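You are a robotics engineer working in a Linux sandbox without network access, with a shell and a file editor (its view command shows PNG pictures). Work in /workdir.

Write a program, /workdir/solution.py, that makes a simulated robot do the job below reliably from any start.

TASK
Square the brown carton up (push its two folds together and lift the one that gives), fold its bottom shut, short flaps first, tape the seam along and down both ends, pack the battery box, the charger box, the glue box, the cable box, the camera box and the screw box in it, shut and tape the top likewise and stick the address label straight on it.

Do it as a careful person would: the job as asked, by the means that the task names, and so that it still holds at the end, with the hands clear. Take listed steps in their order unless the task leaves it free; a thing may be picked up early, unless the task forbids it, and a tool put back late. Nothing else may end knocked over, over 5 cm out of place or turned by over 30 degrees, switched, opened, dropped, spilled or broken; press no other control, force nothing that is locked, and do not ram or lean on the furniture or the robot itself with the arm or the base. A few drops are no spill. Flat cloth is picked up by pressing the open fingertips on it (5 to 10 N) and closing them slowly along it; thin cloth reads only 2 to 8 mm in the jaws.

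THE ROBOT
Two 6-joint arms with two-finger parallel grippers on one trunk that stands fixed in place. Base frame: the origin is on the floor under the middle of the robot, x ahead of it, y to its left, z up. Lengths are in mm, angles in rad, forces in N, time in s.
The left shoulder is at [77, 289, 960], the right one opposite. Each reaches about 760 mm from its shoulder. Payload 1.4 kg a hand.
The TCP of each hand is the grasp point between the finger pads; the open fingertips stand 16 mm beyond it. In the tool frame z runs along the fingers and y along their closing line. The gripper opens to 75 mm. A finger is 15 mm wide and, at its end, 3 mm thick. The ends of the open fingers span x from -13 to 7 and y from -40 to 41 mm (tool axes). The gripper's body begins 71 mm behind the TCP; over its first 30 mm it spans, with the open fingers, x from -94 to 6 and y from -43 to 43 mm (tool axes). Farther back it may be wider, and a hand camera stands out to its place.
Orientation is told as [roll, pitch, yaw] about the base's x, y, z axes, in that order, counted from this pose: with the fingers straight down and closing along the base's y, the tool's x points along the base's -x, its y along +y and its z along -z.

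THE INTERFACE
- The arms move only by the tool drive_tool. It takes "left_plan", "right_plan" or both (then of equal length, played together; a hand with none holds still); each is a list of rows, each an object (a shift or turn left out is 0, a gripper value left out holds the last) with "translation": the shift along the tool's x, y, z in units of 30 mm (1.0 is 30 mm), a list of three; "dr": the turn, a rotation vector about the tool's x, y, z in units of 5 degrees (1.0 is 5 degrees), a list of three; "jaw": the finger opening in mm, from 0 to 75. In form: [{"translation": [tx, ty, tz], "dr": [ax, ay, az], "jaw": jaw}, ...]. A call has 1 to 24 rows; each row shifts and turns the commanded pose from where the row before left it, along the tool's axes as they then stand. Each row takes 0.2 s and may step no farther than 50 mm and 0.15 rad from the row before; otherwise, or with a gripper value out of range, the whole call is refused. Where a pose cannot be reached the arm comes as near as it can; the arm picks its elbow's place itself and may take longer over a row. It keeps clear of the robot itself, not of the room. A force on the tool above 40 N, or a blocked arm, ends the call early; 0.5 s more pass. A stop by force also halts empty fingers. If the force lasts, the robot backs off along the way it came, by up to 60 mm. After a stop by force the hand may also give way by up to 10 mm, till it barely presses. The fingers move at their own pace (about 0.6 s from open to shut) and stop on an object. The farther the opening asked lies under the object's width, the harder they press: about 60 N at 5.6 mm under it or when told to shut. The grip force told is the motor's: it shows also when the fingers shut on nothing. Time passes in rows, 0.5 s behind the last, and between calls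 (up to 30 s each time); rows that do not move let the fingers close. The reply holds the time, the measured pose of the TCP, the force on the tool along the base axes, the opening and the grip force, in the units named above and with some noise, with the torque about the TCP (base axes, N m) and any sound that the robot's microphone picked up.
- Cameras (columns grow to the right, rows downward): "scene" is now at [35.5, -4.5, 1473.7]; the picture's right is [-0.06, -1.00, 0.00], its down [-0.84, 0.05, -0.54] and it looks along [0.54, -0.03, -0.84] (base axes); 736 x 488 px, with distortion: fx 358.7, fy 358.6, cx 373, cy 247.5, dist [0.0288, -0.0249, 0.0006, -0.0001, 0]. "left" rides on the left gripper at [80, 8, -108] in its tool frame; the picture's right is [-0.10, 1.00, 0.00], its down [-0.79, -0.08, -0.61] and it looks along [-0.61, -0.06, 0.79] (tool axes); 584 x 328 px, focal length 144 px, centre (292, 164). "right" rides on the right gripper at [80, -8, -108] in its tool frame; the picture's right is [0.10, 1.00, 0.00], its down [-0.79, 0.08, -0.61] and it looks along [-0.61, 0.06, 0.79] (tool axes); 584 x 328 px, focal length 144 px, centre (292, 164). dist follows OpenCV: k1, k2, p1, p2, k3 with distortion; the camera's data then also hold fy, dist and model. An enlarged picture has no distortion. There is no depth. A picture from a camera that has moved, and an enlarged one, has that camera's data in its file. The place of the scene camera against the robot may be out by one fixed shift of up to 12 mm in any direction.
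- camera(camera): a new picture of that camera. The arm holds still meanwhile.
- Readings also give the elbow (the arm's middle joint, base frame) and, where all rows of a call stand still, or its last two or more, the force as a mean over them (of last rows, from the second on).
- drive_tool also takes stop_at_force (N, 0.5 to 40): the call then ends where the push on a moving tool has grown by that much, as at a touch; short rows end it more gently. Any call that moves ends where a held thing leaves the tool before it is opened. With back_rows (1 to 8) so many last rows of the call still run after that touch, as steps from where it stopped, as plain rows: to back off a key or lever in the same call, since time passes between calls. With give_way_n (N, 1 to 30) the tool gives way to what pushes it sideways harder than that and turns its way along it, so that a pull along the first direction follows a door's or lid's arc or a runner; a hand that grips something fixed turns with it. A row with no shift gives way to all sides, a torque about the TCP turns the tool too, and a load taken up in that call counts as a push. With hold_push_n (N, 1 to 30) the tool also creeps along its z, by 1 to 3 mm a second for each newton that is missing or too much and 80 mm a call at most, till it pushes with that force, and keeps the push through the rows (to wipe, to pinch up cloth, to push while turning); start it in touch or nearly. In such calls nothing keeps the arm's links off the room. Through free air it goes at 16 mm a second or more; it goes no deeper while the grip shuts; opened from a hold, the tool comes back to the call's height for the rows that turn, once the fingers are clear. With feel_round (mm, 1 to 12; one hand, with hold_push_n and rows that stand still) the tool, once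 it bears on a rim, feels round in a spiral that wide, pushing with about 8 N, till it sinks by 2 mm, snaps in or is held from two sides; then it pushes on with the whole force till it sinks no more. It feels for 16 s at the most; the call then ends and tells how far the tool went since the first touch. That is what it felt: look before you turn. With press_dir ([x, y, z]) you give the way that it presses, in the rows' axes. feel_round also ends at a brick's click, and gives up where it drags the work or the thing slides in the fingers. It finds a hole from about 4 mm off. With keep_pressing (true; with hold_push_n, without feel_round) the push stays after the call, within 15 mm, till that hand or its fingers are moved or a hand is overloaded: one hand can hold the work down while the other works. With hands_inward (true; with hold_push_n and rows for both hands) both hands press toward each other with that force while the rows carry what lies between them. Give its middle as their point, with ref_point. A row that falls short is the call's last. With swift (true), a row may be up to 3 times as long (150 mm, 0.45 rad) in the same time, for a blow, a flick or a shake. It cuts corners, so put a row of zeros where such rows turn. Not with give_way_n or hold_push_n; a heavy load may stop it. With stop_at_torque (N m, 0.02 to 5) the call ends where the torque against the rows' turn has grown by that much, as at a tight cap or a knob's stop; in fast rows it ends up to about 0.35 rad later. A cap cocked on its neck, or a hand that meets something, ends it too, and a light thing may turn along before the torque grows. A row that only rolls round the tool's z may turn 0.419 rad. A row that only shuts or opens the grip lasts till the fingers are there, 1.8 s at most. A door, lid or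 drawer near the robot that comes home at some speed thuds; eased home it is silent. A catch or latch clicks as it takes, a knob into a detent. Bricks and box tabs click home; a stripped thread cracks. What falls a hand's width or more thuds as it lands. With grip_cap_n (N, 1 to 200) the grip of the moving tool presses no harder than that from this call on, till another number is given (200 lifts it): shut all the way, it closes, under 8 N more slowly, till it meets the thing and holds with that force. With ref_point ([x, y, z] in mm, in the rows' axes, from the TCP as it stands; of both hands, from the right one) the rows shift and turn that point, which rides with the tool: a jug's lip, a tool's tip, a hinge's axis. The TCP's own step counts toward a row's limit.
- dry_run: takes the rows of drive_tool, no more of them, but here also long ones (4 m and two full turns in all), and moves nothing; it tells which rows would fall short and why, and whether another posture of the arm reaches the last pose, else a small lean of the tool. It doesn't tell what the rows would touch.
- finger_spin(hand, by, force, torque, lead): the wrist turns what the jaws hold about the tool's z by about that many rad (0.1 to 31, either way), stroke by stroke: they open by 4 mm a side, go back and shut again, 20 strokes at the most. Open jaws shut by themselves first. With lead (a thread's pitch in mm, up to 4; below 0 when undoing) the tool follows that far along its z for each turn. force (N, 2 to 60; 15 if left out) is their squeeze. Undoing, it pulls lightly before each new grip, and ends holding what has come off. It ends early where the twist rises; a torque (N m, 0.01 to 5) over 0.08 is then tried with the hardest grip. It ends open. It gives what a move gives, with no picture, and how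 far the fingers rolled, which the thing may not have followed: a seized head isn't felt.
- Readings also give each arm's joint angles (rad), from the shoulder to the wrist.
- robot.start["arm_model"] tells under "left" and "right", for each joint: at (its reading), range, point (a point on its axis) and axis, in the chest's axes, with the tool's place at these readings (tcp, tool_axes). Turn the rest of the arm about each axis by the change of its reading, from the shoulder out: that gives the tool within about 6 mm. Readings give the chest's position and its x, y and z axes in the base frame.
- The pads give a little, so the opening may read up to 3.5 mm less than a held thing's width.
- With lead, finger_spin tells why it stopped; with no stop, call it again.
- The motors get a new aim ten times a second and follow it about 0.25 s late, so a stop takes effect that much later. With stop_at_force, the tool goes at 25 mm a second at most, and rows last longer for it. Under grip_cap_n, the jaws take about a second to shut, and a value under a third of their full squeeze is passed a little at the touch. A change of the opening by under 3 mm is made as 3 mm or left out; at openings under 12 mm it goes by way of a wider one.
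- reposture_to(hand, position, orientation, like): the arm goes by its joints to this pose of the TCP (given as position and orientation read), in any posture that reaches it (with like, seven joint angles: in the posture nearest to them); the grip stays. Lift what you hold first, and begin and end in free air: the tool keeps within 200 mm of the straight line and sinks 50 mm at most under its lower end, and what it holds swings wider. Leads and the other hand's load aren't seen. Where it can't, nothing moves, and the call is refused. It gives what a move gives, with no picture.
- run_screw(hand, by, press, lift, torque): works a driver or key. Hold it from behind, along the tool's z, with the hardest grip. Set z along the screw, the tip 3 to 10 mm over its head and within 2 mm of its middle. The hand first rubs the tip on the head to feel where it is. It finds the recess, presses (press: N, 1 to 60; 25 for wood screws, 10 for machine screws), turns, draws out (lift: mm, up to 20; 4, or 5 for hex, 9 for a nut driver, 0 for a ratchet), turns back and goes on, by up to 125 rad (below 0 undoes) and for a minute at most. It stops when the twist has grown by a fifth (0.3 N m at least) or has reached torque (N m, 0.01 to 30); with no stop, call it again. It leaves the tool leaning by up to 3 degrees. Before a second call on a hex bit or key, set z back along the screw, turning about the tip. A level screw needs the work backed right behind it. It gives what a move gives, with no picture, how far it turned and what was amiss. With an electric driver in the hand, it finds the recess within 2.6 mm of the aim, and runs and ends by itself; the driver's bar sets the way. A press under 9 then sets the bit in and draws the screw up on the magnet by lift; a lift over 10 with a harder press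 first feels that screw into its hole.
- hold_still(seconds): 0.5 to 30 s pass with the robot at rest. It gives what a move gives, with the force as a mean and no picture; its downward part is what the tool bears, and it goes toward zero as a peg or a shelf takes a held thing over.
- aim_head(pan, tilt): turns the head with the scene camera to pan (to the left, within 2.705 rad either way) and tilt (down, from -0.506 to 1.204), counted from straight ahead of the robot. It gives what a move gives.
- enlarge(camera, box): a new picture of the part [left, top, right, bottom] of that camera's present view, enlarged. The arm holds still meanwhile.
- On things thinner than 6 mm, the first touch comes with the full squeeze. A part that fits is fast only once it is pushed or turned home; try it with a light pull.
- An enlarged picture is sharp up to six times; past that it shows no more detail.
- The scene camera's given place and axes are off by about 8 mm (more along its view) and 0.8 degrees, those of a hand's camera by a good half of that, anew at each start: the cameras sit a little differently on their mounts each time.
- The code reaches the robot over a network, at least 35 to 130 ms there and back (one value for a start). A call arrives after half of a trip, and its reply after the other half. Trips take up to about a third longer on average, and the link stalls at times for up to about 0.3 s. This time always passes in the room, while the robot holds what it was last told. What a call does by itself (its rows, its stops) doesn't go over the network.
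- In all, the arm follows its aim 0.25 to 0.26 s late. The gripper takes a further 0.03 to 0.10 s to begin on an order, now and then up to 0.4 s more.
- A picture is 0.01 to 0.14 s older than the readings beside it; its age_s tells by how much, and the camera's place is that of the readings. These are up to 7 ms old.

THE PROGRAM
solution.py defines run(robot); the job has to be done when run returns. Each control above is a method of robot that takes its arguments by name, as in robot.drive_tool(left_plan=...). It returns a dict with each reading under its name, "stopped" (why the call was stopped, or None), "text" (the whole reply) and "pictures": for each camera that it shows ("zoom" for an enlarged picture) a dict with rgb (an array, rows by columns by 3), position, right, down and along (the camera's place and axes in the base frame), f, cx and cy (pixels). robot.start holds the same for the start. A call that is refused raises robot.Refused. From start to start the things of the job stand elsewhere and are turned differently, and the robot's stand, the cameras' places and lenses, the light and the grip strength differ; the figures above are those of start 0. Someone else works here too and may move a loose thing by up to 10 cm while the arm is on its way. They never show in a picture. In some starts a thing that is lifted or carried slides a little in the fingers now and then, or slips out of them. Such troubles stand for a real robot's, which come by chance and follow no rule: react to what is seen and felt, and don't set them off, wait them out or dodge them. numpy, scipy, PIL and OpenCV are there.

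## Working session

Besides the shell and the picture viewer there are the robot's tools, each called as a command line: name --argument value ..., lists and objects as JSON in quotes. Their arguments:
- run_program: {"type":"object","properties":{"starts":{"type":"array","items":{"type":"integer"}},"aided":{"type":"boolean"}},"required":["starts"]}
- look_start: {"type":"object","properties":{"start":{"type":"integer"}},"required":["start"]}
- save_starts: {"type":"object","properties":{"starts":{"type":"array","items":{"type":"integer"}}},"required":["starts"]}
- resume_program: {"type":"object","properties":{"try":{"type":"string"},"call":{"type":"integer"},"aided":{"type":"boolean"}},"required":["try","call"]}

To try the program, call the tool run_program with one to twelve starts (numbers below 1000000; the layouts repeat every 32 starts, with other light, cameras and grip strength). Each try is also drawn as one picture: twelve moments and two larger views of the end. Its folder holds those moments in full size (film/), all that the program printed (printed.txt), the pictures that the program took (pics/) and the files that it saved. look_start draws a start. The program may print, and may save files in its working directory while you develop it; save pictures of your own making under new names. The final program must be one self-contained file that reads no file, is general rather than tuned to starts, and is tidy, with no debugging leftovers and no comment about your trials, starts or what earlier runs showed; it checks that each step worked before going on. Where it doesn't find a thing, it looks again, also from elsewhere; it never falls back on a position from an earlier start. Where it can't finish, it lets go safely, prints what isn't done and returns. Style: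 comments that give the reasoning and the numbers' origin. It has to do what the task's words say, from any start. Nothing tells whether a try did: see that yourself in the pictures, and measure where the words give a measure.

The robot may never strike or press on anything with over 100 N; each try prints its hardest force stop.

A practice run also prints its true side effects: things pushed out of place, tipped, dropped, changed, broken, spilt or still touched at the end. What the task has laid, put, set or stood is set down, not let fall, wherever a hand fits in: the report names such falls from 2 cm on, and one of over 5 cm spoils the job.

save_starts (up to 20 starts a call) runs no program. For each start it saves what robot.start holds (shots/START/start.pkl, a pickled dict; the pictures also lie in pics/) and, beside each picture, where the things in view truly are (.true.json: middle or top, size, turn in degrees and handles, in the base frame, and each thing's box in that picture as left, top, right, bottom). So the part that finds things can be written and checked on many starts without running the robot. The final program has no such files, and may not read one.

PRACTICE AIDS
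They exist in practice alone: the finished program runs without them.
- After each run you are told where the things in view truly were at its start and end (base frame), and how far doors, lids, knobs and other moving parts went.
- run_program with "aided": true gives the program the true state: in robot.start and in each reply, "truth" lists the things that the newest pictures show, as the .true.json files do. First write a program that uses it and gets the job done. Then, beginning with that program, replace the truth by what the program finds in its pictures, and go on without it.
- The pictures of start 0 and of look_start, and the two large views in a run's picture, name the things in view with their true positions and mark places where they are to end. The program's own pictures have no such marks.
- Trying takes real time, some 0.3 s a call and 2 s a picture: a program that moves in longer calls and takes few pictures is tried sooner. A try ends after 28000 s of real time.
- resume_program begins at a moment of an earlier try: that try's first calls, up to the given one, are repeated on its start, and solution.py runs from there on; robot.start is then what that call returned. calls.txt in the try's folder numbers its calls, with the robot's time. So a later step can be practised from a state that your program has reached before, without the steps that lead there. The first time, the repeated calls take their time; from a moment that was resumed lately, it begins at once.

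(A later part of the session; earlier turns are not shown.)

```bash
cd /workdir && sed -n 56,116p runs/112_start1034/log.txt | cut -c1-200; sed -n 1,215p src/job.py
```

```text
[ 42   80] cable [518.3 -98.7  -8.8] None
[ 42   80] camera [317.3  30.1  39.5] None
[ 42   80] screw [439.1 140.8 -81. ] None
[ 42   80] ===== make room
[ 42   80] > make_room
[ 42   80]  > park camera
[ 42   80]   > take camera
[ 43   92]    m20 l:[318  30 803] lag[ 0  0 -1] P[0 0 0] w66 
[ 44   92]    FIT camera 1.00 [44] [319.6  30.   39.7] | true None
[ 45   94]    m2 l:[317  32 775] lag[ 3 -2  0] P[0 0 0] w66 
[ 46   94]    m1 l:[321  29 774] lag[-2  1  1] P[0 0 0] w66 
[ 47   95]    m1 l:[319  31 774] lag[ 1 -1  1] P[0 0 0] w66 
[ 48   96]    m1 l:[320  30 775] lag[-1  0  0] P[0 0 0] w66 
[ 49   98]    m4 l:[320  29 748] lag[ 0  1 -1] P[0 0 0] w66 
[ 50   99]    m1 l:[320  29 747] lag[-1  1  0] P[0 0 0] w41 
[ 51  100]    m1 l:[321  29 747] lag[-1  1  0] P[0 0 0] w41 
[ 52  102]    m5 l:[320  30 801] lag[0 0 1] P[0 0 0] w41 
[ 52  102]   > put left [281. 284. -90.]
[ 53  107]    m24 l:[289 247 809] lag[-8 37 -6] P[0 0 0] w41 
[ 54  109]    m7 l:[281 287 803] lag[ 0 -3  0] P[0 0 0] w41 
[ 55  110]    m4 l:[279 287 762] lag[ 2 -3  0] P[0 0 0] w41 
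[ 56  111]    m1 l:[282 285 761] lag[-1 -1  1] P[0 0 0] w41 
[ 57  113]    m4 l:[282 285 747] lag[-1 -1 -1] P[0 0 0] w41 
[ 58  114]    m1 l:[281 285 747] lag[ 0 -1 -1] P[0 0 0] w57 
[ 59  115]    m5 l:[280 286 807] lag[ 1 -2  0] P[0 0 0] w57 
[ 60  115]    FIT camera 1.00 [60] [280.4 287.  -90. ] | true None
[ 60  115]  > park battery
[ 60  115]   > take battery
[ 61  120]    m17 l:[378 -71 799] lag[5 1 1] P[0 0 0] w75 
[ 62  120]    FIT battery 1.00 [62] [385.6 -68.7  31.9] | true None
[ 63  121]    m2 l:[382 -72 774] lag[ 3  3 -1] P[0 0 0] w75 
[ 64  122]    m1 l:[387 -69 772] lag[-2  0  1] P[0 0 0] w75 
[ 65  123]    m1 l:[383 -69 772] lag[2 0 1] P[0 0 0] w75 
[ 66  124]    m1 l:[386 -69 773] lag[0 0 0] P[0 0 0] w75 
[ 67  125]    m4 l:[382 -66 742] lag[ 3 -3  3] P[0 0 0] w75 
[ 68  126]    m1 l:[384 -67 743] lag[ 1 -1  2] P[0 0 0] w75 
[ 69  128]    m1 l:[385 -68 743] lag[ 1 -1  2] P[0 0 0] w51 
[ 70  129]    m1 l:[385 -68 743] lag[ 1 -1  2] P[0 0 0] w51 
[ 71  130]    m5 l:[385 -66 794] lag[ 1 -2  6] P[0 0 0] w52 
[ 71  130]   > put left [356. 269. -90.]
[ 72  136]    m24 l:[371 225 802] lag[-15  44  -4] P[0 0 0] w51 
[ 73  138]    m5 l:[353 269 795] lag[3 0 3] P[0 0 0] w51 
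[ 74  139]    m4 l:[353 270 755] lag[ 3 -1  2] P[0 0 0] w51 
[ 75  140]    m1 l:[355 270 755] lag[1 0 2] P[0 0 0] w51 
[ 76  141]    m4 l:[359 269 752] lag[ -3   0 -12] P[0 0 0] w51 
[ 77  143]    m4 l:[354 268 799] lag[2 1 2] P[0 0 0] w51 
[ 78  148]    m24 l:[249 504 925] lag[-98  39  59] P[0 0 0] w51 
[ 79  151]    m11 l:[148 543 983] lag[3 0 1] P[0 0 0] w51 
[ 80  151]    FIT charger 1.00 [80] [353.8 163.4  24.8] | true None
[ 80  151]    FIT glue 0.86 [80] [277.1 160.9  82.2] | true None
[ 80  151]    FIT cable 1.00 [80] [518.1 -98.7  -9.1] | true None
[ 80  151]    FIT camera 0.91 [80] [281.1 288.9 -89.9] | true None
[ 80  151]    FIT screw 0.93 [80] [439.4 140.4 -81.4] | true None
[ 80  151]    > put left [356. 269. -90.]
[ 81  157]     m24 l:[337 396 852] lag[  19 -126  -54] P[0 0 0] w51 
[ 84  161]     m11 l:[355 324 820] lag[-1  0  0] P[0 0 0] w0 
[ 84  161]     EXC put Failed('a move was cut short (stopped in row 7 (left hand): the held thing left the tool; the commanded pose is now the measured one)')
[ 84  161]    EXC put Failed('a move was cut short (stopped in row 7 (left hand): the held thing left the tool; the commanded pose is now the measured one)')
[ 84  161]   EXC park Failed('a move was cut short (stopped in row 7 (left hand): the held thing left the tool; the commanded pose is now the measured one)')
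[ 84  161]  EXC make_room Failed('a move was cut short (stopped in row 7 (left hand): the held thing left the tool; the commanded pose is now the measured one)')
[ 84  161] > back_off


# ---------------------------------------------------------------- the job

class Job:
    def __init__(self, robot):
        self.robot, self.arms = robot, Arms(robot)
        self.scene = Scene(robot, self.arms)
        self.world, self.plan = self.scene.world, None
        self.held, self.packed, self.gun_home, self.tape_laid = {}, set(), None, False

    @property
    def carton(self):
        return self.world["carton"]

    @property
    def tipped(self):
        return round(self.carton[TIPPED])

    def supposing(self, entries, values):
        """The carton's state with these entries changed."""
        state = self.carton.copy()
        state[entries] = values
        return state

    def expect(self, entries, values):
        """Note what a move should have done to the carton, so that the next look seeks it there."""
        self.world["carton"] = self.supposing(entries, values)

    def flaps(self, short):
        """The entries of the state for the short or the long flaps that are uppermost."""
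        return np.array([0, 2]) + (4 if self.tipped == 1 else 8) + (0 if short else 1)

    def shut(self, short):
        """Flaps that are known to be shut for good have exactly 90 degrees."""
        return np.all(self.carton[self.flaps(short)] == 90)

    def check_carton(self, *others):
        """Look at the carton with the arms out of the way; one that holds the gun is aside already."""
        self.scene.rest(*(hand for hand in HANDS if hand == "left" or hand not in self.held))
        if not others and self.tipped in TOP and self.shut(short=True) and not self.shut(short=False):
            others = [self.supposing(self.flaps(short=False), angles) for angles in itertools.product((53, 25, 0), repeat=2)]
        self.scene.see_carton(*others)

    def confirm_carton(self):
        """Someone may have moved it while the hands were on their way."""
        before = self.carton
        if not self.scene.locate("carton", [self.scene.look_closer("carton")], (8, 8, 3), play=15) or distance(before, self.carton) > 12:
            raise Failed("the carton is not where it was")
        self.world["carton"] = before

    # ---- taking and putting

    def holds(self, hand):
        """Whether the hand still has its load; a lost one is forgotten."""
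        if hand in self.held and self.held[hand][0] != "label" and self.arms.width(hand) < 10:
            print(f"the {self.held[hand][0]} has slipped out")
            self.forget(hand)
        return hand in self.held

    def forget(self, hand):
        arm = self.arms.arm[hand]
        arm.load, arm.point, arm.carried = (0.0, np.zeros(3)), TIP, EMPTY
        self.held.pop(hand, None)

    def note_grip(self, hand, name, grasp):
        arm, held = self.arms.arm[hand], inverse(grasp)
        self.held[hand] = name, grasp
        self.scene.on_table.discard(name)
        arm.carried = balls_of(name, held)
        if name == "gun":
            arm.load = GUN_WEIGHT, held[0] + held[1] @ GUN_BALANCE

    def best_grasp(self, name, grasps):
        blocks = self.scene.blocks(name)
        return best_of(grasps, lambda grasp: self.plan.grasp_room(name, self.world[name], grasp, blocks))

    def still_there(self, hand, name):
        """Whether the hand sees the thing under it; if not, someone has moved it and it is sought anew."""
        if self.scene.locate_under(hand, name):
            return True
        self.scene.rest(hand)
        self.scene.find(name)
        return False

    def take(self, name, grasp):
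        """Pick a thing up. False if it has been moved, so that the grasp must be chosen anew."""
        arms, scene, hand = self.arms, self.scene, hand_for(name)
        planned, width = compose(frame_of(name, self.world[name]), grasp), width_in(name, grasp)
        jaw = best_of((width + 24, width + 14), lambda jaw: 2 * scene.room(hand, planned, scene.blocks(name), jaw=jaw))[0]
        scene.go(hand, shifted(planned, 55 * Z), jaw=min(jaw, 75))
        if not self.still_there(hand, name):
            return False
        pose = compose(frame_of(name, self.world[name]), grasp)
        if np.any(np.array(apart(pose, planned)) > (12, 8)):
            return False
        arms.line(hand, shifted(pose, 28 * Z), step=15)
        arms.settle(hand, tries=3)
        arms.line(hand, pose, step=8)
        arms.settle(hand, within=3, tries=1)
        # The fingers centre the thing between them; any other miss stays in the grasp.
        miss = pose[1].T @ (arms.pose(hand)[0] - pose[0]) * (1, 0, 1)
        arms.grip(hand, 0, grip_cap_n=200 if name == "gun" else 40)
        if not 10 < arms.grip(hand, 0) < width + 8:
            arms.grip(hand, min(jaw, 75))
            arms.shift(hand, 55 * Z, step=15)
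            self.plan.missed.append(pose)
            raise Failed(f"the fingers did not close on the {name}")
        self.note_grip(hand, name, squared(shifted(grasp, grasp[1] @ miss)))
        arms.shift(hand, 55 * Z, step=12)
        return self.holds(hand)

    def let_go(self, hand, opening):
        if not self.holds(hand):
            raise Failed("the load was lost on the way")
        self.forget(hand)
        self.arms.grip(hand, min(self.arms.width(hand) + opening, 75), grip_cap_n=200)

    def put(self, hand, place, seen_free=False):
        """The hand aims 2 mm too low, so that the load stands before the fingers open."""
        arms, scene, (name, grasp) = self.arms, self.scene, self.held[hand]
        pose = compose(frame_of(name, place), grasp)
        scene.go(hand, shifted(pose, 55 * Z))
        arms.line(hand, shifted(pose, 14 * Z), step=12)
        arms.settle(hand, within=2.5, tries=2)
        arms.line(hand, shifted(pose, -2 * Z), step=4)
        too_high = max(-arms.lag(hand)[2], 0)
        if name in BOXES and too_high > 8 and not seen_free:
            # Either the box has slid in the fingers, or another one has come to lie here.
            arms.shift(hand, 60 * Z, step=15)
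            scene.rest(hand)
            return self.put(hand, self.plan.parking(name, grasp)[0] if scene.moved_boxes() else place, seen_free=True)
        self.let_go(hand, 16)
        self.world[name] = np.array(place[:3])
        scene.on_table.add(name)
        arms.shift(hand, (60 + too_high) * Z, step=15)
        scene.locate_under(hand, name)

    def refind(self, name):
        """Seek a thing that is neither in a hand nor known to be on the table."""
        if name not in self.scene.on_table and not self.holds(hand_for(name)):
            self.scene.rest()
            self.scene.find(name)

    def draw_near(self, name, end, lean):
        """A fingertip presses on the box with 3 N and takes it along."""
        arms, scene, start = self.arms, self.scene, self.world[name]
        scene.go("left", drawing_pose(name, start, lean, 35), jaw=0)
        if not self.still_there("left", name) or distance(start, self.world[name]) > 30:
            return
        start = self.world[name]
        arms.line("left", drawing_pose(name, start, lean, 12), step=12)
        arms.settle("left", within=2, tries=3)
        arms.line("left", drawing_pose(name, start, lean), push=-3 * Z, step=4)
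        arms.line("left", drawing_pose(name, end, lean), step=8)
        arms.shift("left", 35 * Z, push=0 * Z, step=9)
        self.world[name] = vec(*arms.spot("left")[:2], start[2])
        self.still_there("left", name)

    def park(self, name, may_wait=False):
        """Move a box or the gun out of the way of the work, if possible to where it can be taken upright. One that
        may wait is not dragged through a narrow gap, where it could catch and topple."""
        hand = hand_for(name)
        for _ in range(6):
            self.refind(name)
            if self.holds(hand):
                return self.put(hand, self.plan.parking(*self.held[hand])[0])
            grasps, blocks = grasps_for(name), self.scene.obstacles(name)
            marks = [min(self.plan.grasp_room(name, self.world[name], grasp, blocks), 0.6) - 0.3 * (abs(skew_of(grasp)) > 10) for grasp in grasps]
            if name in BOXES and max(marks) < 0.35:
                end, lean, mark = self.plan.drawing(name)
                if may_wait and max(*marks, mark - 0.7) < 0:
                    return
                if mark > max(max(marks) + 0.5, -0.5):
                    self.draw_near(name, end, lean)
                    continue
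            likely = [grasps[k] for k in np.argsort(np.negative(marks), kind="stable")[:4] if marks[k] > max(max(marks) - 0.25, -0.6)]
            if not likely:
                raise Failed(f"the {name} lies out of reach")
            self.take(name, best_of(likely, lambda grasp: 0.4 + self.plan.parking(name, squared(grasp))[1])[0])
        raise Failed(f"the {name} could not be picked up")

    def fetch(self, name):
        """Take a box or the gun with the upright grasp that its use needs."""
        for _ in range(5):
            self.refind(name)
            if self.holds(hand_for(name)):
                return
            grasp, mark = self.best_grasp(name, grasps_for(name, upright=True))
            if mark < 0.1:
                self.park(name)
            else:
                self.take(name, grasp)
        raise Failed(f"the {name} could not be picked up")

    # ---- getting ready

    def look_round(self):
        self.arms.start_afresh()
        self.scene.survey()
        self.plan, self.gun_home = Plan(self.scene), self.world["gun"].copy()

    def make_room(self):
        """Things in the way go first, the leftmost before the others; then the boxes that cannot be taken upright."""
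        for name, _ in list(self.held.values()):
            self.park(name)
        for limit, names in ((0, ("gun", *BOXES)), (0.6, BOXES)):
            for name in sorted(names, key=lambda name: -self.world[name][1]):
                self.refind(name)
                if self.plan.out_of_the_way(name, self.world[name]) < limit:
                    self.park(name, may_wait=limit > 0)

    def keep_room(self):
        """Someone may have moved a box back into the way."""
        self.scene.rest()
```

```bash
cd /workdir && cat src/scene.py
```

```text
# ---------------------------------------------------------------- what is where

# Here the arms are out of the scene camera's way.
REST = both(lambda hand: (vec(150, 540 * SIDE[hand], 1000), leaning(60 * SIDE[hand], 0, 0)))
# Pan and tilt of the head: the first shows the whole table, the others are for a second look.
HEAD = ((-0.15, 1.0), (0.2, 1.0), (-0.5, 0.95))
# Fingertip places and leanings from which the left hand looks at the table (mirrored for the right one).
# They turn every joint far enough to tell its zero from the others'.
SURVEY = (((330, 260, 900), (-20, 0, 0, 0)), ((400, 130, 880), (-30, 5, 0, -70)), ((400, 60, 900), (-35, 10, 0, 70)),
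          ((430, -20, 900), (-45, 25, 25, 0)), ((350, 120, 900), (-30, 10, -35, 20)), ((450, 60, 930), (-40, 65, 0, 90)),
          ((280, 120, 900), (-45, -12, 0, -30)), ((400, 80, 900), (0, 20, -42, 0)))
# A thing counts as seen when this share of its outline lies on edges of the right colour; less will do where a hand hides some of it.
SEEN, GLIMPSED = 0.5, 0.4


class Scene:
    """What is known about the things on the table, and moves that keep clear of them."""

    def __init__(self, robot, arms):
        self.robot, self.arms, self.grey = robot, arms, {}
        self.world = {key: np.zeros(len(spread)) for key, spread in ERRORS.items()}
        self.world.update({name: np.zeros(3) for name in ("gun", *BOXES)}, slip=np.zeros(6),
                          label=vec(0, 0, 0, LABEL_HEIGHT), carton=vec(0, 0, 0, FLAT, *[0] * 9))
        self.on_table, self.feeder, self.overview = set(), None, None

    def look(self, camera, box=None):
        if box is None:
            picture = self.robot.camera(camera=camera)["pictures"][camera]
        else:
            picture = self.robot.enlarge(camera=camera, box=box)["pictures"]["zoom"]
        view = View(picture, camera, self.arms.reply)
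        # The cameras keep their exposure, so the table's grey is measured once.
        if camera not in self.grey:
            self.grey[camera] = view.table_grey(self.world)
        view.balance(self.grey[camera])
        if camera == "scene":
            view.hide(np.vstack([arm_balls(hand, self.arms.pose(hand), self.arms.width(hand)) for hand in HANDS]), self.world)
        return view

    def look_closer(self, *names):
        """An enlarged scene picture of these things, with 20 px to spare around them."""
        self.overview.q = both(lambda hand: read_joints(self.arms.reply, hand))
        corners = np.vstack([points for name in names for _, points in self.overview.shape(name, self.world)])
        pixels, size = self.overview.pixels(corners, self.world), vec(*self.overview.light.shape[::-1])
        half = size / 2 * np.clip(((np.ptp(pixels, axis=0) + 40) / size).max(), 0.2, 1)
        middle = np.clip((pixels.min(0) + pixels.max(0)) / 2, half, size - half)
        return self.look("scene", [int(edge) for edge in (*(middle - half), *(middle + half))])

    def aim(self, pan, tilt):
        self.robot.aim_head(pan=pan, tilt=tilt)
        self.overview = self.look("scene")

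    def locate(self, name, views, spread=(15, 15, 8), play=25, least=SEEN):
        """Correct a thing's state from these views. False, with the state as it was, if it is not there."""
        before = self.world[name]
        if fit(self.world, views, [name], {name: spread}, (play, 10, 4)) > least:
            return True
        self.world[name] = before
        return False

    def locate_under(self, hand, name):
        """The same with the camera of the hand above it, which hides some of it. Seen from afar, its turn may be
        well off; the gun's about its roll."""
        view, before, pivot = self.look(hand), self.world[name], ROLL * (name == "gun")
        guesses = [vec(*(local(before, *pivot) - turn(Z, before[2] + turned) @ pivot)[:2], before[2] + turned)
                   for turned in (0, 10, -10, 20, -20, 30, -30, 40, -40)]
        found, share = self.best_match(name, guesses, view, (15, 15, 8), (15, 10, 4), 0.6)
        if share > GLIMPSED:
            self.world[name] = found
        return share > GLIMPSED

    def best_match(self, name, guesses, view, spread, plays, enough):
        """The state that fits best when begun from these guesses, the earlier ones first, and its share."""
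        best = -1.0
        for guess in guesses:
            trial = {**self.world, name: guess}
            share = fit(trial, [view], [name], {name: spread}, plays)
            if share > best + 0.03:
                best, found = share, trial[name]
            if best > enough:
                break
        return found, best

    def seek(self, name, fresh=True):
        """Seek a flat thing on the whole table, if need be with the head turned elsewhere."""
        for aim in HEAD:
            fresh = fresh or aim != HEAD[0]
            if fresh:
                self.aim(*aim)
            place, score = search(self.overview, self.world, name, (self.on_table | {"board"}) - {name})
            self.world[name] = np.r_[place, self.world[name][3:]]
            found = score > 0.3
            if found:
                view = self.look_closer(name) if fresh else self.overview
                if name in BOXES:
                    self.see_which_side_up(name, view)
                found = self.locate(name, [view], (25, 25, 12), 40)
            if found:
                break
        if aim != HEAD[0]:
            self.aim(*HEAD[0])
        self.on_table = self.on_table | {name} if found else self.on_table - {name}
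        return found

    def see_which_side_up(self, name, view):
        """A box that has fallen or toppled may lie on its side. BOXES is given its size as it lies."""
        def share(size):
            BOXES[name] = size
            return self.best_match(name, [self.world[name]], view, (25, 25, 12), (40, 10, 4), 1)[1]

        height, width, length = sorted(BOXES[name])
        flat, on_its_side = (length, width, height), (length, height, width)
        BOXES[name] = on_its_side if share(on_its_side) > max(share(flat) + 0.15, 0.6) else flat

    def find(self, name, fresh=True):
        if not self.seek(name, fresh):
            raise Failed(f"the {name} is not in sight")

    def moved_boxes(self):
        """The boxes that someone has moved on the table. One that is seen nowhere counts as hidden where it was."""
        before = {name: self.world[name] for name in BOXES if name in self.on_table}
        view = before and self.look_closer(*before)
        for name, place in before.items():
            if not (self.locate(name, [view]) or self.seek(name)) or np.linalg.norm((self.world[name] - place)[:2]) < 15:
                self.world[name] = place
                self.on_table.add(name)
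        return [name for name, place in before.items() if self.world[name] is not place]

    def turn_right_way_round(self, view):
        """The flat carton's upper layer has a dark slot 170 mm from its left fold and 240 from its right one."""
        state = self.world["carton"]

        def darkness(y):
            line = [[local(state, x, y + across, TABLE + 13) for across in range(-9, 10)] for x in (-120, -100, -80, 80, 100, 120)]
            return -np.nanmean(np.min(lookup(view.light, view.pixels(np.array(line), self.world)), axis=1))

        if darkness(-HALF_LONG) > darkness(HALF_LONG - 2 * HALF_WIDE):
            self.world["carton"] = np.r_[local(state, 0, -2 * HALF_WIDE, 0)[:2], wrap(state[2] + 180), state[3:]]

    def survey(self):
        """Find everything, then let both hands look at it: one fit of all the pictures gives the things' places
        together with the errors of the cameras and the arms."""
        world, marks = self.world, ["carton", *BOXES]
        self.rest()
        self.aim(*HEAD[0])
        world["table"] = find_table(self.overview, world)
        world["board"] = find_board(self.overview, world)
        for name in ("gun", "carton", "label", *BOXES):
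            self.find(name, fresh=False)
        self.feeder = world["label"][:3]
        views = [self.look_closer("carton", "gun"), self.look_closer("label", *BOXES)]
        self.turn_right_way_round(views[0])
        for hand in HANDS:
            own, mirror = [], vec(SIDE[hand], 1, SIDE[hand], SIDE[hand])
            for (x, y, z), lean in SURVEY:
                self.go(hand, tip_at(vec(x, y if hand == "left" else -y - 80, z), leaning(*mirror * lean)))
                own.append(self.look(hand))
            self.rest(hand)
            fit(world, own, marks + ["fingers"], {key: ERRORS[key] for key in (hand, hand + " camera")}, (40, 20, 10))
            views += own
        if fit(world, views, marks + ["fingers"], {**ERRORS, **dict.fromkeys(marks, (30, 30, 10))}, (8, 5, 3)) < 0.6:
            raise Failed("the cameras do not agree on where the things are")
        for hand in HANDS:
            self.arms.arm[hand].calibrate(world[hand])
        world["table"], world["board"] = find_table(self.overview, world), find_board(self.overview, world)
        if not (self.locate("gun", views[:1]) and self.locate("label", views[1:2])):
            raise Failed("the tape gun or the label is not where it was first seen")
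        self.feeder = world["label"][:3]

    def fixtures(self):
        """The blocks that stay: the board, made thick, and the feeder with the label that juts from it."""
        if self.feeder is None:
            return []
        middle, K, half = cuboid(shape_of("board", *self.world["board"]), turn(Z, self.world["board"][2]) @ turn(Y, BOARD_LEAN))
        return [(middle + 40 * K[:, 0], K, half + 40 * X), (local(self.feeder, 14, 0, TABLE + 38), turn(Z, self.feeder[2]), vec(72, 60, 38))]

    def block_of(self, name, state=None):
        state = self.world[name] if state is None else state
        if name in BOXES:
            return (*on_table(state, TABLE + BOXES[name][2] / 2), vec(*BOXES[name]) / 2)
        if name == "gun":
            return (*on_table(state, GUN_HEIGHT), vec(155, 64, 29))
        return cuboid(shape_of(name, *state), turn(Z, state[2]))

    def blocks(self, *but):
        return self.fixtures() + [self.block_of(name) for name in self.on_table - {"label", *but}]

    def obstacles(self, name):
        """The blocks to be minded in getting at a thing; it does no harm if the hand brushes the flat carton."""
        return self.blocks(name, *["carton"] * int(self.world["carton"][WALLS] < 10))

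    def room(self, hand, pose, blocks, push=(0, 0, 0), jaw=0.0, carried=None):
        """1 or more where a pose is well within reach and clear of the blocks, below 0 where it may touch one, below -1
        where it cannot be taken. The robot tests its stand against the command, which lies beyond the pose by the bend
        of the joints."""
        arm = self.arms.arm[hand]
        q = arm.joints(*pose)
        if slack(q) < 0:
            return slack(q) / 0.1 - 1
        q = q + arm.bend(q, vec(*push))
        return min(slack(q) / 0.1, (gap_to_stand(hand, pose_for(hand, q)) - arm.off_the_stand) / 10,
                   gap(arm_balls(hand, pose, jaw, arm.carried if carried is None else carried), blocks) / 12)

    def go(self, hand, pose, jaw=None, but=()):
        """A free move: straight in the joints if that is clear, else raised, else drawn in toward the shoulder."""
        arms, arm = self.arms, self.arms.arm[hand]
        start, end, drawn_in = arm.q, arm.joints(*pose), arm.joints(*REST[hand])
        # In free air the hand need not be exact, so it may go a little beyond what the plans allow.
        if slack(end) < -0.08:
            raise Failed(f"the {hand} hand cannot reach {np.round(pose[0])}")
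        other = HANDS[hand == "left"]
        other_arm = arm_balls(other, arms.goal(other), arms.width(other), arms.arm[other].carried)
        blocks, width = self.blocks(*but) + [TABLE_TOP], max(arms.width(hand), jaw or 0)
        pace = 0.6 if len(arm.carried) else 1.0

        def raised(q, by):
            return np.clip(q + vec(0, -by, 0, by, 0, 0), np.minimum(q, LOW + 0.05), np.maximum(q, HIGH - 0.05))

        def rating(route):
            path = [arm.goal] + arms.arc(hand, route, 0.6)
            gaps = np.array([min(gap(balls, blocks), gap_between(balls, other_arm) - 20, gap_to_stand(hand, step))
                             for step in path for balls in [arm_balls(hand, step, width, arm.carried)]])
            # 20 mm are wanted, except near an end that has less itself.
            steps = np.arange(len(path))
            return 1.2 + (gaps - np.minimum(20, np.minimum(gaps[0] + 4 * steps, gaps[-1] + 4 * steps[::-1]))).min() / 10

        routes = [[start, end]] + [[start, raised(start, a), raised(end, b), end]
                                   for a, b in ((0, 0.15), (0.15, 0), (0.15, 0.15), (0, 0.3), (0.3, 0), (0.3, 0.3), (0.5, 0.5))]
        routes += [[start, raised(start, a), np.r_[start[0], drawn_in[1:]], np.r_[end[0], drawn_in[1:]], raised(end, a), end] for a in (0.2, 0.4)]
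        route, mark = best_of(routes, rating)
        if mark < -1.5:
            raise Failed(f"the {hand} hand has no clear way to {np.round(pose[0])}")
        arm.trim[:] = 0
        arms.play({hand: arms.arc(hand, route, pace)}, jaw=None if jaw is None else {hand: jaw}, push={hand: np.zeros(3)})

    def rest(self, *hands):
        for hand in hands or HANDS:
            if apart(self.arms.goal(hand), REST[hand])[0] > 30 or self.arms.width(hand) > 5:
                self.go(hand, REST[hand], jaw=0)

    def see_carton(self, *others):
        """Look at the standing carton, which may also be in one of the other given states. Unless nearly all of an
        outline fits, seek it at the middle of the brown patch too, turned either way; the best match counts."""
        state = self.world["carton"]
        # Only the uppermost flaps move, and these only till they are shut for good.
        uppermost = np.repeat([round(state[TIPPED]) == tipped for tipped in (1, 3)], 4)
        spread = (15, 15, 8, 6, *12 * (uppermost & (state[4:12] != 90)))

        found, share = self.best_match("carton", (state, *others), self.look_closer("carton"), spread, (25, 10, 4), 0.96)
        if share > 0.85:
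            self.world["carton"] = found
            return
        self.aim(*HEAD[0])
        card = from_above(self.overview, self.world, self.overview.likeliest("card"), TABLE + 90)
        brown = patches(over_table(self.world) & (card > 0.5), 130 ** 2)
        # Till some flaps are shut, it may have been pushed out of square as well.
        slants = () if np.any(state[4:12] == 90) else (60, 30, 120)
        kinds = [state, *others] + [np.r_[kind[:3], walls, kind[4:]] for walls in slants for kind in (state, *others)]

        def on_patch(kind, turned):
            rest = np.r_[kind[2] + turned, kind[3:]]
            middle = np.vstack([points for _, points in shape_of("carton", 0, 0, *rest)]).mean(0)
            return np.r_[brown[0].mean(0) - middle[:2], rest]

        guesses = [on_patch(kind, turned) for kind in kinds for turned in range(-45, 46, 15) if brown]
        self.world["carton"] = self.best_match("carton", (state, *guesses), self.overview, (50, 50, 12, 25, *spread[4:]), (60, 25, 10, 4), 0.96)[0]
        if not self.locate("carton", [self.look_closer("carton")], spread, least=0.65):
            self.world["carton"] = state
            raise Failed("the carton is not in sight as it should be")

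    def sees_inside(self, name):
        """Whether the left hand, over the open carton, sees that box's colour on 6 square cm of its inside."""
        view = self.look("left")
        spots = np.array([[local(self.world["carton"], a, b, TABLE + 30) for a in range(-80, 81, 3)] for b in range(-110, 111, 3)])
        like = lookup(view.likeliest(material_of(name)).astype(np.float32), view.pixels(spots, self.world))
        return np.sum(like > 0.4) * 3 ** 2 > 600

    def sees_tape(self, top):
        """Whether the card is redder in the middle than beside it, all along the seam and down both end walls. The
        tape's ratio of red to green is 8 to 23 % above the card's, except where it glints: there it is brighter."""
        place, from_head = self.world["carton"], self.look_closer("carton")
        self.go("right", peering_pose(place, top))
        from_hand = self.look("right")
        self.rest("right")

        def colour(view, stations, *asides):
            points = np.array([[local(place, aside, *station) for aside in asides] for station in stations])
            return lookup(np.log(view.rgb + 1), view.pixels(points, self.world)).mean(1)

        def taped(view, stations, glint=math.inf):
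            red, green, _ = (colour(view, stations, -11, -7, 7, 11) - colour(view, stations, -60, -45, 45, 60)).T
            return np.all((red - green > 0.04) | (red > glint))

        near, far = ([(end * (HALF_LONG + CARD), top - down) for down in (18, 32)] for end in (1, -1))
        return taped(from_head, [(along, top) for along in range(-100, 101, 25)], 0.12) and taped(from_head, near) and taped(from_hand, far)
```

```bash
cd /workdir && sed -n 213,482p src/job.py
```

```text
    def keep_room(self):
        """Someone may have moved a box back into the way."""
        self.scene.rest()
        for name in self.scene.moved_boxes():
            if self.plan.out_of_the_way(name, self.world[name]) < 0:
                self.park(name)
        self.scene.rest()

    def see_lying(self):
        """Look at the carton on its long wall. Once its walls have been raised, their angle is measured too."""
        self.scene.rest()
        if self.carton[WALLS] != FLAT:
            self.check_carton(*(self.supposing(WALLS, walls) for walls in (55, 20, 5)))
        elif not self.scene.locate("carton", [self.scene.look_closer("carton")], play=40):
            self.scene.find("carton")
            self.scene.turn_right_way_round(self.scene.look_closer("carton"))

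    def slide_flat(self, end):
        """Two fingertips press on the carton, 4 N each, and take it along. If it stands askew, they flatten it first."""
        arms, start, walls = self.arms, self.carton[:3], self.carton[WALLS]
        across, blocks = turn(Z, -(start[2] + wrap(end[2] - start[2]) / 2)) @ Y, self.scene.blocks("carton")

        def poses(hand, option):
            spot = vec(0, -HALF_WIDE, TABLE + 2 * CARD) + SIDE[hand] * option[0] * across
            way = [local(flat_between(start, end, t), *spot) for t in np.linspace(0, 1, 5)]
            facing = heading(way[2] - SHOULDER[hand])
            return [tip_at(point, leaning(facing, option[1], 0, 60 * SIDE[hand])) for point in way]

        def rating(hand, option):
            return min(self.scene.room(hand, pose, blocks, (0, 0, -4)) for pose in poses(hand, option)[::2])

        def above(hand, angle, height):
            """Over the upper layer's spot while the walls have this angle."""
            return shifted(ways[hand][0], turn(Z, start[2]) @ vec(0, 1 - cos(angle), sin(angle)) * 2 * HALF_WIDE + height * Z)

        spreads = (150, 110) if abs(across[1]) > 0.8 and walls < 10 else (110,)
        ways = both(lambda hand: poses(hand, best_of(itertools.product(spreads, (15, 30, 45, 0, 55)), functools.partial(rating, hand))[0]))
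        for hand in HANDS:
            self.scene.go(hand, above(hand, walls, 30), jaw=0)
        arms.follow(both(lambda hand: [above(hand, angle, 12) for angle in (*np.arange(walls, FLAT, -10), 0)]), step=12)
        arms.together(lambda hand: ways[hand][0], lambda hand: -4 * Z, step=4)
        slip = both(lambda hand: (arms.spot(hand) - arms.spot(hand, ways[hand][0])) * (1, 1, 0))
        arms.follow(both(lambda hand: [shifted(pose, slip[hand]) for pose in ways[hand][1:]]), step=8)
        for _ in range(2):
            # Friction holds the soft arms back: they go on by what they lack.
            lack = both(lambda hand: (arms.spot(hand, ways[hand][-1]) + slip[hand] - arms.spot(hand)) * (1, 1, 0))
            arms.together(lambda hand: shifted(arms.goal(hand), 0.8 * lack[hand]), step=6)
        arms.together(lambda hand: shifted(arms.goal(hand), -arms.lag(hand) * (1, 1, 0)))
        # Walls that have been up before spring back to about 7 degrees.
        self.expect([0, 1, 2, WALLS], (*end, min(walls, 7)))
        arms.together(lambda hand: shifted(arms.goal(hand), (29 + 3 * self.carton[WALLS]) * Z), lambda hand: 0 * Z, step=9)

    def lay_ready(self):
        """Drag the flat carton to the squaring place, 30 degrees at most at a time."""
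        stops = self.plan.drag_route(self.carton[:3]) if distance(self.carton, self.plan.squaring) > 12 else []
        for stop in stops:
            for _ in range(8):
                if distance(self.carton, stop) < (12 if stop is stops[-1] else 25):
                    break
                self.slide_flat(flat_between(self.carton, stop, 30 / max(30, abs(wrap(stop[2] - self.carton[2])))))
                self.see_lying()
            else:
                raise Failed("the flat carton does not follow the fingers")

    # ---- squaring up

    def hold_ledge(self):
        """The lower layer's flap juts 4 mm beyond the upper one's, with a gap between them: the left fingertip feels
        for the table, goes into that gap and holds the lower layer down."""
        arms, scene = self.arms, self.scene
        arms.arm["left"].point = TIP_CORNER
        scene.go("left", ledge_pose(self.carton, -150, TABLE + 30), jaw=0, but=["carton"] if self.carton[WALLS] < 10 else ())
        if not scene.locate("carton", [scene.look("left")], (4, 4, 1), play=10):
            self.confirm_carton()
        place = self.carton[:3]
        arms.line("left", ledge_pose(place, -150, TABLE + 10), step=10)
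        arms.settle("left")
        arms.line("left", ledge_pose(place, -150, TABLE - 5), step=2)
        table = arms.spot("left")[2]
        # Right in against the upper layer before it presses, or it slips off the ledge; the carton yields by 4 mm.
        # A raised upper layer is no such stop, and would catch on a hand that had gone in as far.
        depth, yielded = (-125, 4) if self.carton[WALLS] < 4.5 else (-132, 0)
        for ahead in (-146, depth - yielded):
            arms.line("left", ledge_pose(place, ahead, table + 6), step=4)
            arms.settle("left", within=1, tries=3)
        arms.line("left", ledge_pose(place, depth, table + 1), step=2)
        arms.line("left", arms.goal("left"), push=turn(Z, place[2]) @ LEDGE_PUSH, rows=4)
        self.expect(slice(2), local(place, yielded, 0, 0)[:2])

    def raise_wall(self, place, angles, table, force=1.5):
        push = turn(Z, place[2]) @ vec(0, sin(angles[-1] + 30), cos(angles[-1])) * force
        self.arms.follow({"right": [lifting_pose(place, angle, table) for angle in angles]}, push={"right": push}, step=6)

    def square_once(self):
        arms, scene, table = self.arms, self.scene, TABLE + 2.5
        self.hold_ledge()
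        place, walls, K = self.carton[:3], self.carton[WALLS], turn(Z, self.carton[2])
        if walls < 25:
            beside = shifted(lifting_pose(place, 0), -K @ Y * 17)
            scene.go("right", shifted(beside, 30 * Z), jaw=0, but=["carton"])
            arms.line("right", shifted(beside, 10 * Z), step=10)
            arms.settle("right", within=2, tries=2)
            arms.line("right", shifted(beside, -3 * Z), push=-3 * Z, step=4)
            table = arms.spot("right")[2]
            # Slowly, or the fingertip sticks on the table and then jumps at the card.
            arms.line("right", tip_at(local(place, -35, -286, table), beside[1]), push=K @ vec(0, 4, -3), step=1.5)
            self.raise_wall(place, (3, 6, 10), table, 3)
            self.raise_wall(place, (15, 20, 30, 40), table)
            self.expect(WALLS, 38)
            if not scene.locate("carton", [scene.look_closer("carton")], (8, 8, 3, 10)) or self.carton[WALLS] < 20:
                self.raise_wall(place, (30, 20, 10, 3), table, 0)
                self.expect(WALLS, FLAT + 1)
                raise Failed("the right fold did not give")
            walls = 40
        else:
            walls = max(walls - 25, 20)
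            scene.go("right", shifted(lifting_pose(place, walls), -K @ Y * 40), jaw=0, but=["carton"])
        for angles in np.split(np.linspace(walls, 90, 6), 2):
            self.raise_wall(place, angles, table)
            # The creases alone hold the finger back by 20 mm at most.
            if np.linalg.norm(arms.lag("right")) > 35:
                self.raise_wall(place, np.linspace(angles[-1], 20, 4), table, 0)
                raise Failed("the walls are caught")
        # The creases spring back by a third, and less the longer they are held: so the walls go as far as they can.
        self.raise_wall(place, (105, 120, 135, 148), table)
        arms.hold(8)
        self.raise_wall(place, (135, 120, 105, 90, 75, 60), table, 0)
        arms.shift("right", K @ vec(0, -50, 20))
        arms.line("left", arms.goal("left"), push=0 * Z, rows=3)
        arms.shift("left", K @ vec(-20, 0, 35), step=10)
        self.expect(WALLS, 88)

    def square_up(self):
        for tries in itertools.count():
            self.see_lying()
            if self.carton[WALLS] > 85:
                break
            if tries == 4:
                raise Failed("the walls spring back")
            self.keep_room()
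            if self.carton[WALLS] < 25 or distance(self.carton, self.plan.squaring) > 50:
                self.lay_ready()
            self.square_once()
            self.arms.arm["left"].point = TIP
        self.plan.keep_out = self.plan.keep_out_when_square

    # ---- moving the carton

    def carry(self, way_from):
        """Both fingertips squeeze the end walls and take the carton through the stops that way_from gives."""
        self.keep_room()
        arms, way = self.arms, way_from(self.carton)
        leans, mark = self.plan.pokes(way, self.scene.blocks("carton"))
        if mark < -0.6:
            raise Failed("the hands cannot get at the carton's ends")

        def go(stop, off=0.0, squeeze=0.0, effort=lambda hand: 0, higher=None, **options):
            arms.together(lambda hand: shifted(poke_pose(hand, stop, leans[hand], off), Z * (higher[hand] if higher else 0)),
                          lambda hand: turn(Z, stop[1]) @ Y * -SIDE[hand] * squeeze + effort(hand), **options)

        def share(last, stop, hand):
            """Each hand bears half the weight in the air, and half the friction, a third of that, on the table."""
            half = (CARTON_WEIGHT + BOX_WEIGHT * len(self.packed)) / 2
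            if way[1][0][2] > way[0][0][2] + 1:
                return half * Z * (stop is not way[-1])
            return half / 3 * unit(poke_pose(hand, stop, leans[hand])[0] - poke_pose(hand, last, leans[hand])[0])

        for hand in HANDS:
            self.scene.go(hand, poke_pose(hand, way[0], leans[hand], 40), jaw=0)
        if not self.scene.locate("carton", [self.scene.look(hand) for hand in HANDS], (8, 8, 3, 3), play=15):
            self.confirm_carton()
        way = way_from(self.carton)
        go(way[0], 17)
        arms.settle(*HANDS, within=2, tries=2)
        higher = both(lambda hand: 0.0)
        for last_try in (False, False, True):
            go(way[0], 2, higher=higher, step=5)
            go(way[0], squeeze=squeeze_for(way), higher=higher, rows=4)
            too_low = both(lambda hand: way[0][0][2] - arms.spot(hand)[2])
            if self.tipped or last_try or abs(too_low["left"] - too_low["right"]) < 3.5:
                break
            # Fingertips at unequal heights would shear the open tube, so they are set on anew.
            go(way[0], higher=higher, rows=3)
            higher = both(lambda hand: higher[hand] + too_low[hand])
            go(way[0], 17, higher=higher, step=8)
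        if abs(np.linalg.norm(arms.spot("left") - arms.spot("right")) - 2 * (HALF_LONG + CARD)) > 15:
            raise Failed("the fingertips are not on the end walls")
        # An arm that pauses far behind its command may be taken for blocked, and would then let go.
        with arms.without_pause():
            for last, stop in zip(way, way[1:]):
                go(stop, squeeze=squeeze_for(way), effort=functools.partial(share, last, stop), step=18, rows=3)
            go(way[-1], rows=3)
        go(way[-1], 40, step=8)

    def move_to(self, place):
        for _ in range(3):
            if distance(self.carton, place) < 14:
                return
            self.carry(lambda start: moving_way(start, place, self.tipped))
            self.expect(slice(3), place)
            self.check_carton()
        raise Failed("the carton does not go where it should")

    def tip_till(self, tipped):
        """The open tube is taken only once, straight from where it was squared up: each squeeze may shear it."""
        self.check_carton()
        for _ in range(5):
            if self.tipped == tipped:
                return
            if self.tipped > 0:
                self.move_to(self.plan.tipping)
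            elif self.carton[WALLS] < 75:
                self.square_up()
            before = self.carton
            self.carry(lambda start: tipping_way(start, self.plan.tipping, self.tipped))
            self.expect([0, 1, 2, TIPPED], (*self.plan.tipping, self.tipped + 1))
            self.check_carton(before)
        raise Failed("the carton does not tip over")

    # ---- flaps

    def fold(self, pose_of, normal_of, angles, force, most):
        """Both fingertips follow their flaps. Each pushes the harder the more its flap lags, and also along the flap
        against any slipping of more than 4 mm: nearer the crease it would shove the whole carton."""
        arms, forces = self.arms, both(lambda hand: vec(force, 0.5))
        for angle in angles[1:]:
            axes = both(lambda hand: np.array([normal_of(hand, angle), normal_of(hand, angle - 90)]))
            for _ in range(3):
                arms.together(lambda hand: pose_of(hand, angle), lambda hand: forces[hand] @ axes[hand], step=9, rows=2)
                lags = both(lambda hand: axes[hand] @ arms.lag(hand))
                forces = both(lambda hand: np.clip(forces[hand] + 0.2 * (lags[hand] - np.clip(lags[hand], (0, 0), (0, 4))), (1, -1.5), (most, 3.5)))
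                if np.max(list(lags.values())) < 7:
                    break
            if np.max(list(lags.values())) > 25:
                raise Failed("a flap does not give")
            if min(along for _, along in lags.values()) < -22:
                raise Failed("a fingertip has slipped off its flap")

    def come_to_flaps(self, pose_of, normal_of, angle):
        for hand in HANDS:
            self.scene.go(hand, shifted(pose_of(hand, angle, 18), 35 * Z), jaw=0)
        self.confirm_carton()
        self.arms.together(lambda hand: pose_of(hand, angle, 18), step=12)
        self.arms.settle(*HANDS, within=2.5, tries=2)
        self.arms.together(lambda hand: pose_of(hand, angle), lambda hand: 2 * normal_of(hand, angle), step=6)

    def fold_short_flaps(self):
        """They stay shut only after they have been bent far in and held there."""
        arms, place, top, entries = self.arms, self.carton[:3], TOP[self.tipped], self.flaps(short=True)

        def pose_of(hand, angle, off=3.0):
            return short_flap_pose(hand, place, top, angle, off)

        def normal_of(hand, angle):
            return turn(Z, place[2]) @ vec(0, -SIDE[hand] * cos(angle), -sin(angle))

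        first = min(0, *self.carton[entries])
        self.come_to_flaps(pose_of, normal_of, first)
        self.fold(pose_of, normal_of, (first, 20, 40, 60, 80, 100, 120, 140, 155), 3, 4)
        arms.hold(4)
        arms.follow(both(lambda hand: [pose_of(hand, angle) for angle in (130, 100, 70, 50)]), push=both(lambda hand: 0 * Z), step=10)
        arms.together(lambda hand: shifted(arms.goal(hand), 75 * Z - 30 * normal_of(hand, 0)), step=20)
        self.expect(entries, 88)
        self.check_carton()
        if min(self.carton[entries]) < 70:
            raise Failed("a short flap springs back too far")
        self.expect(entries, 90)

    def crease_long_flaps(self):
        """Held shut for a while, they spring back to about 53 degrees: near enough for one hand to shut both."""
```

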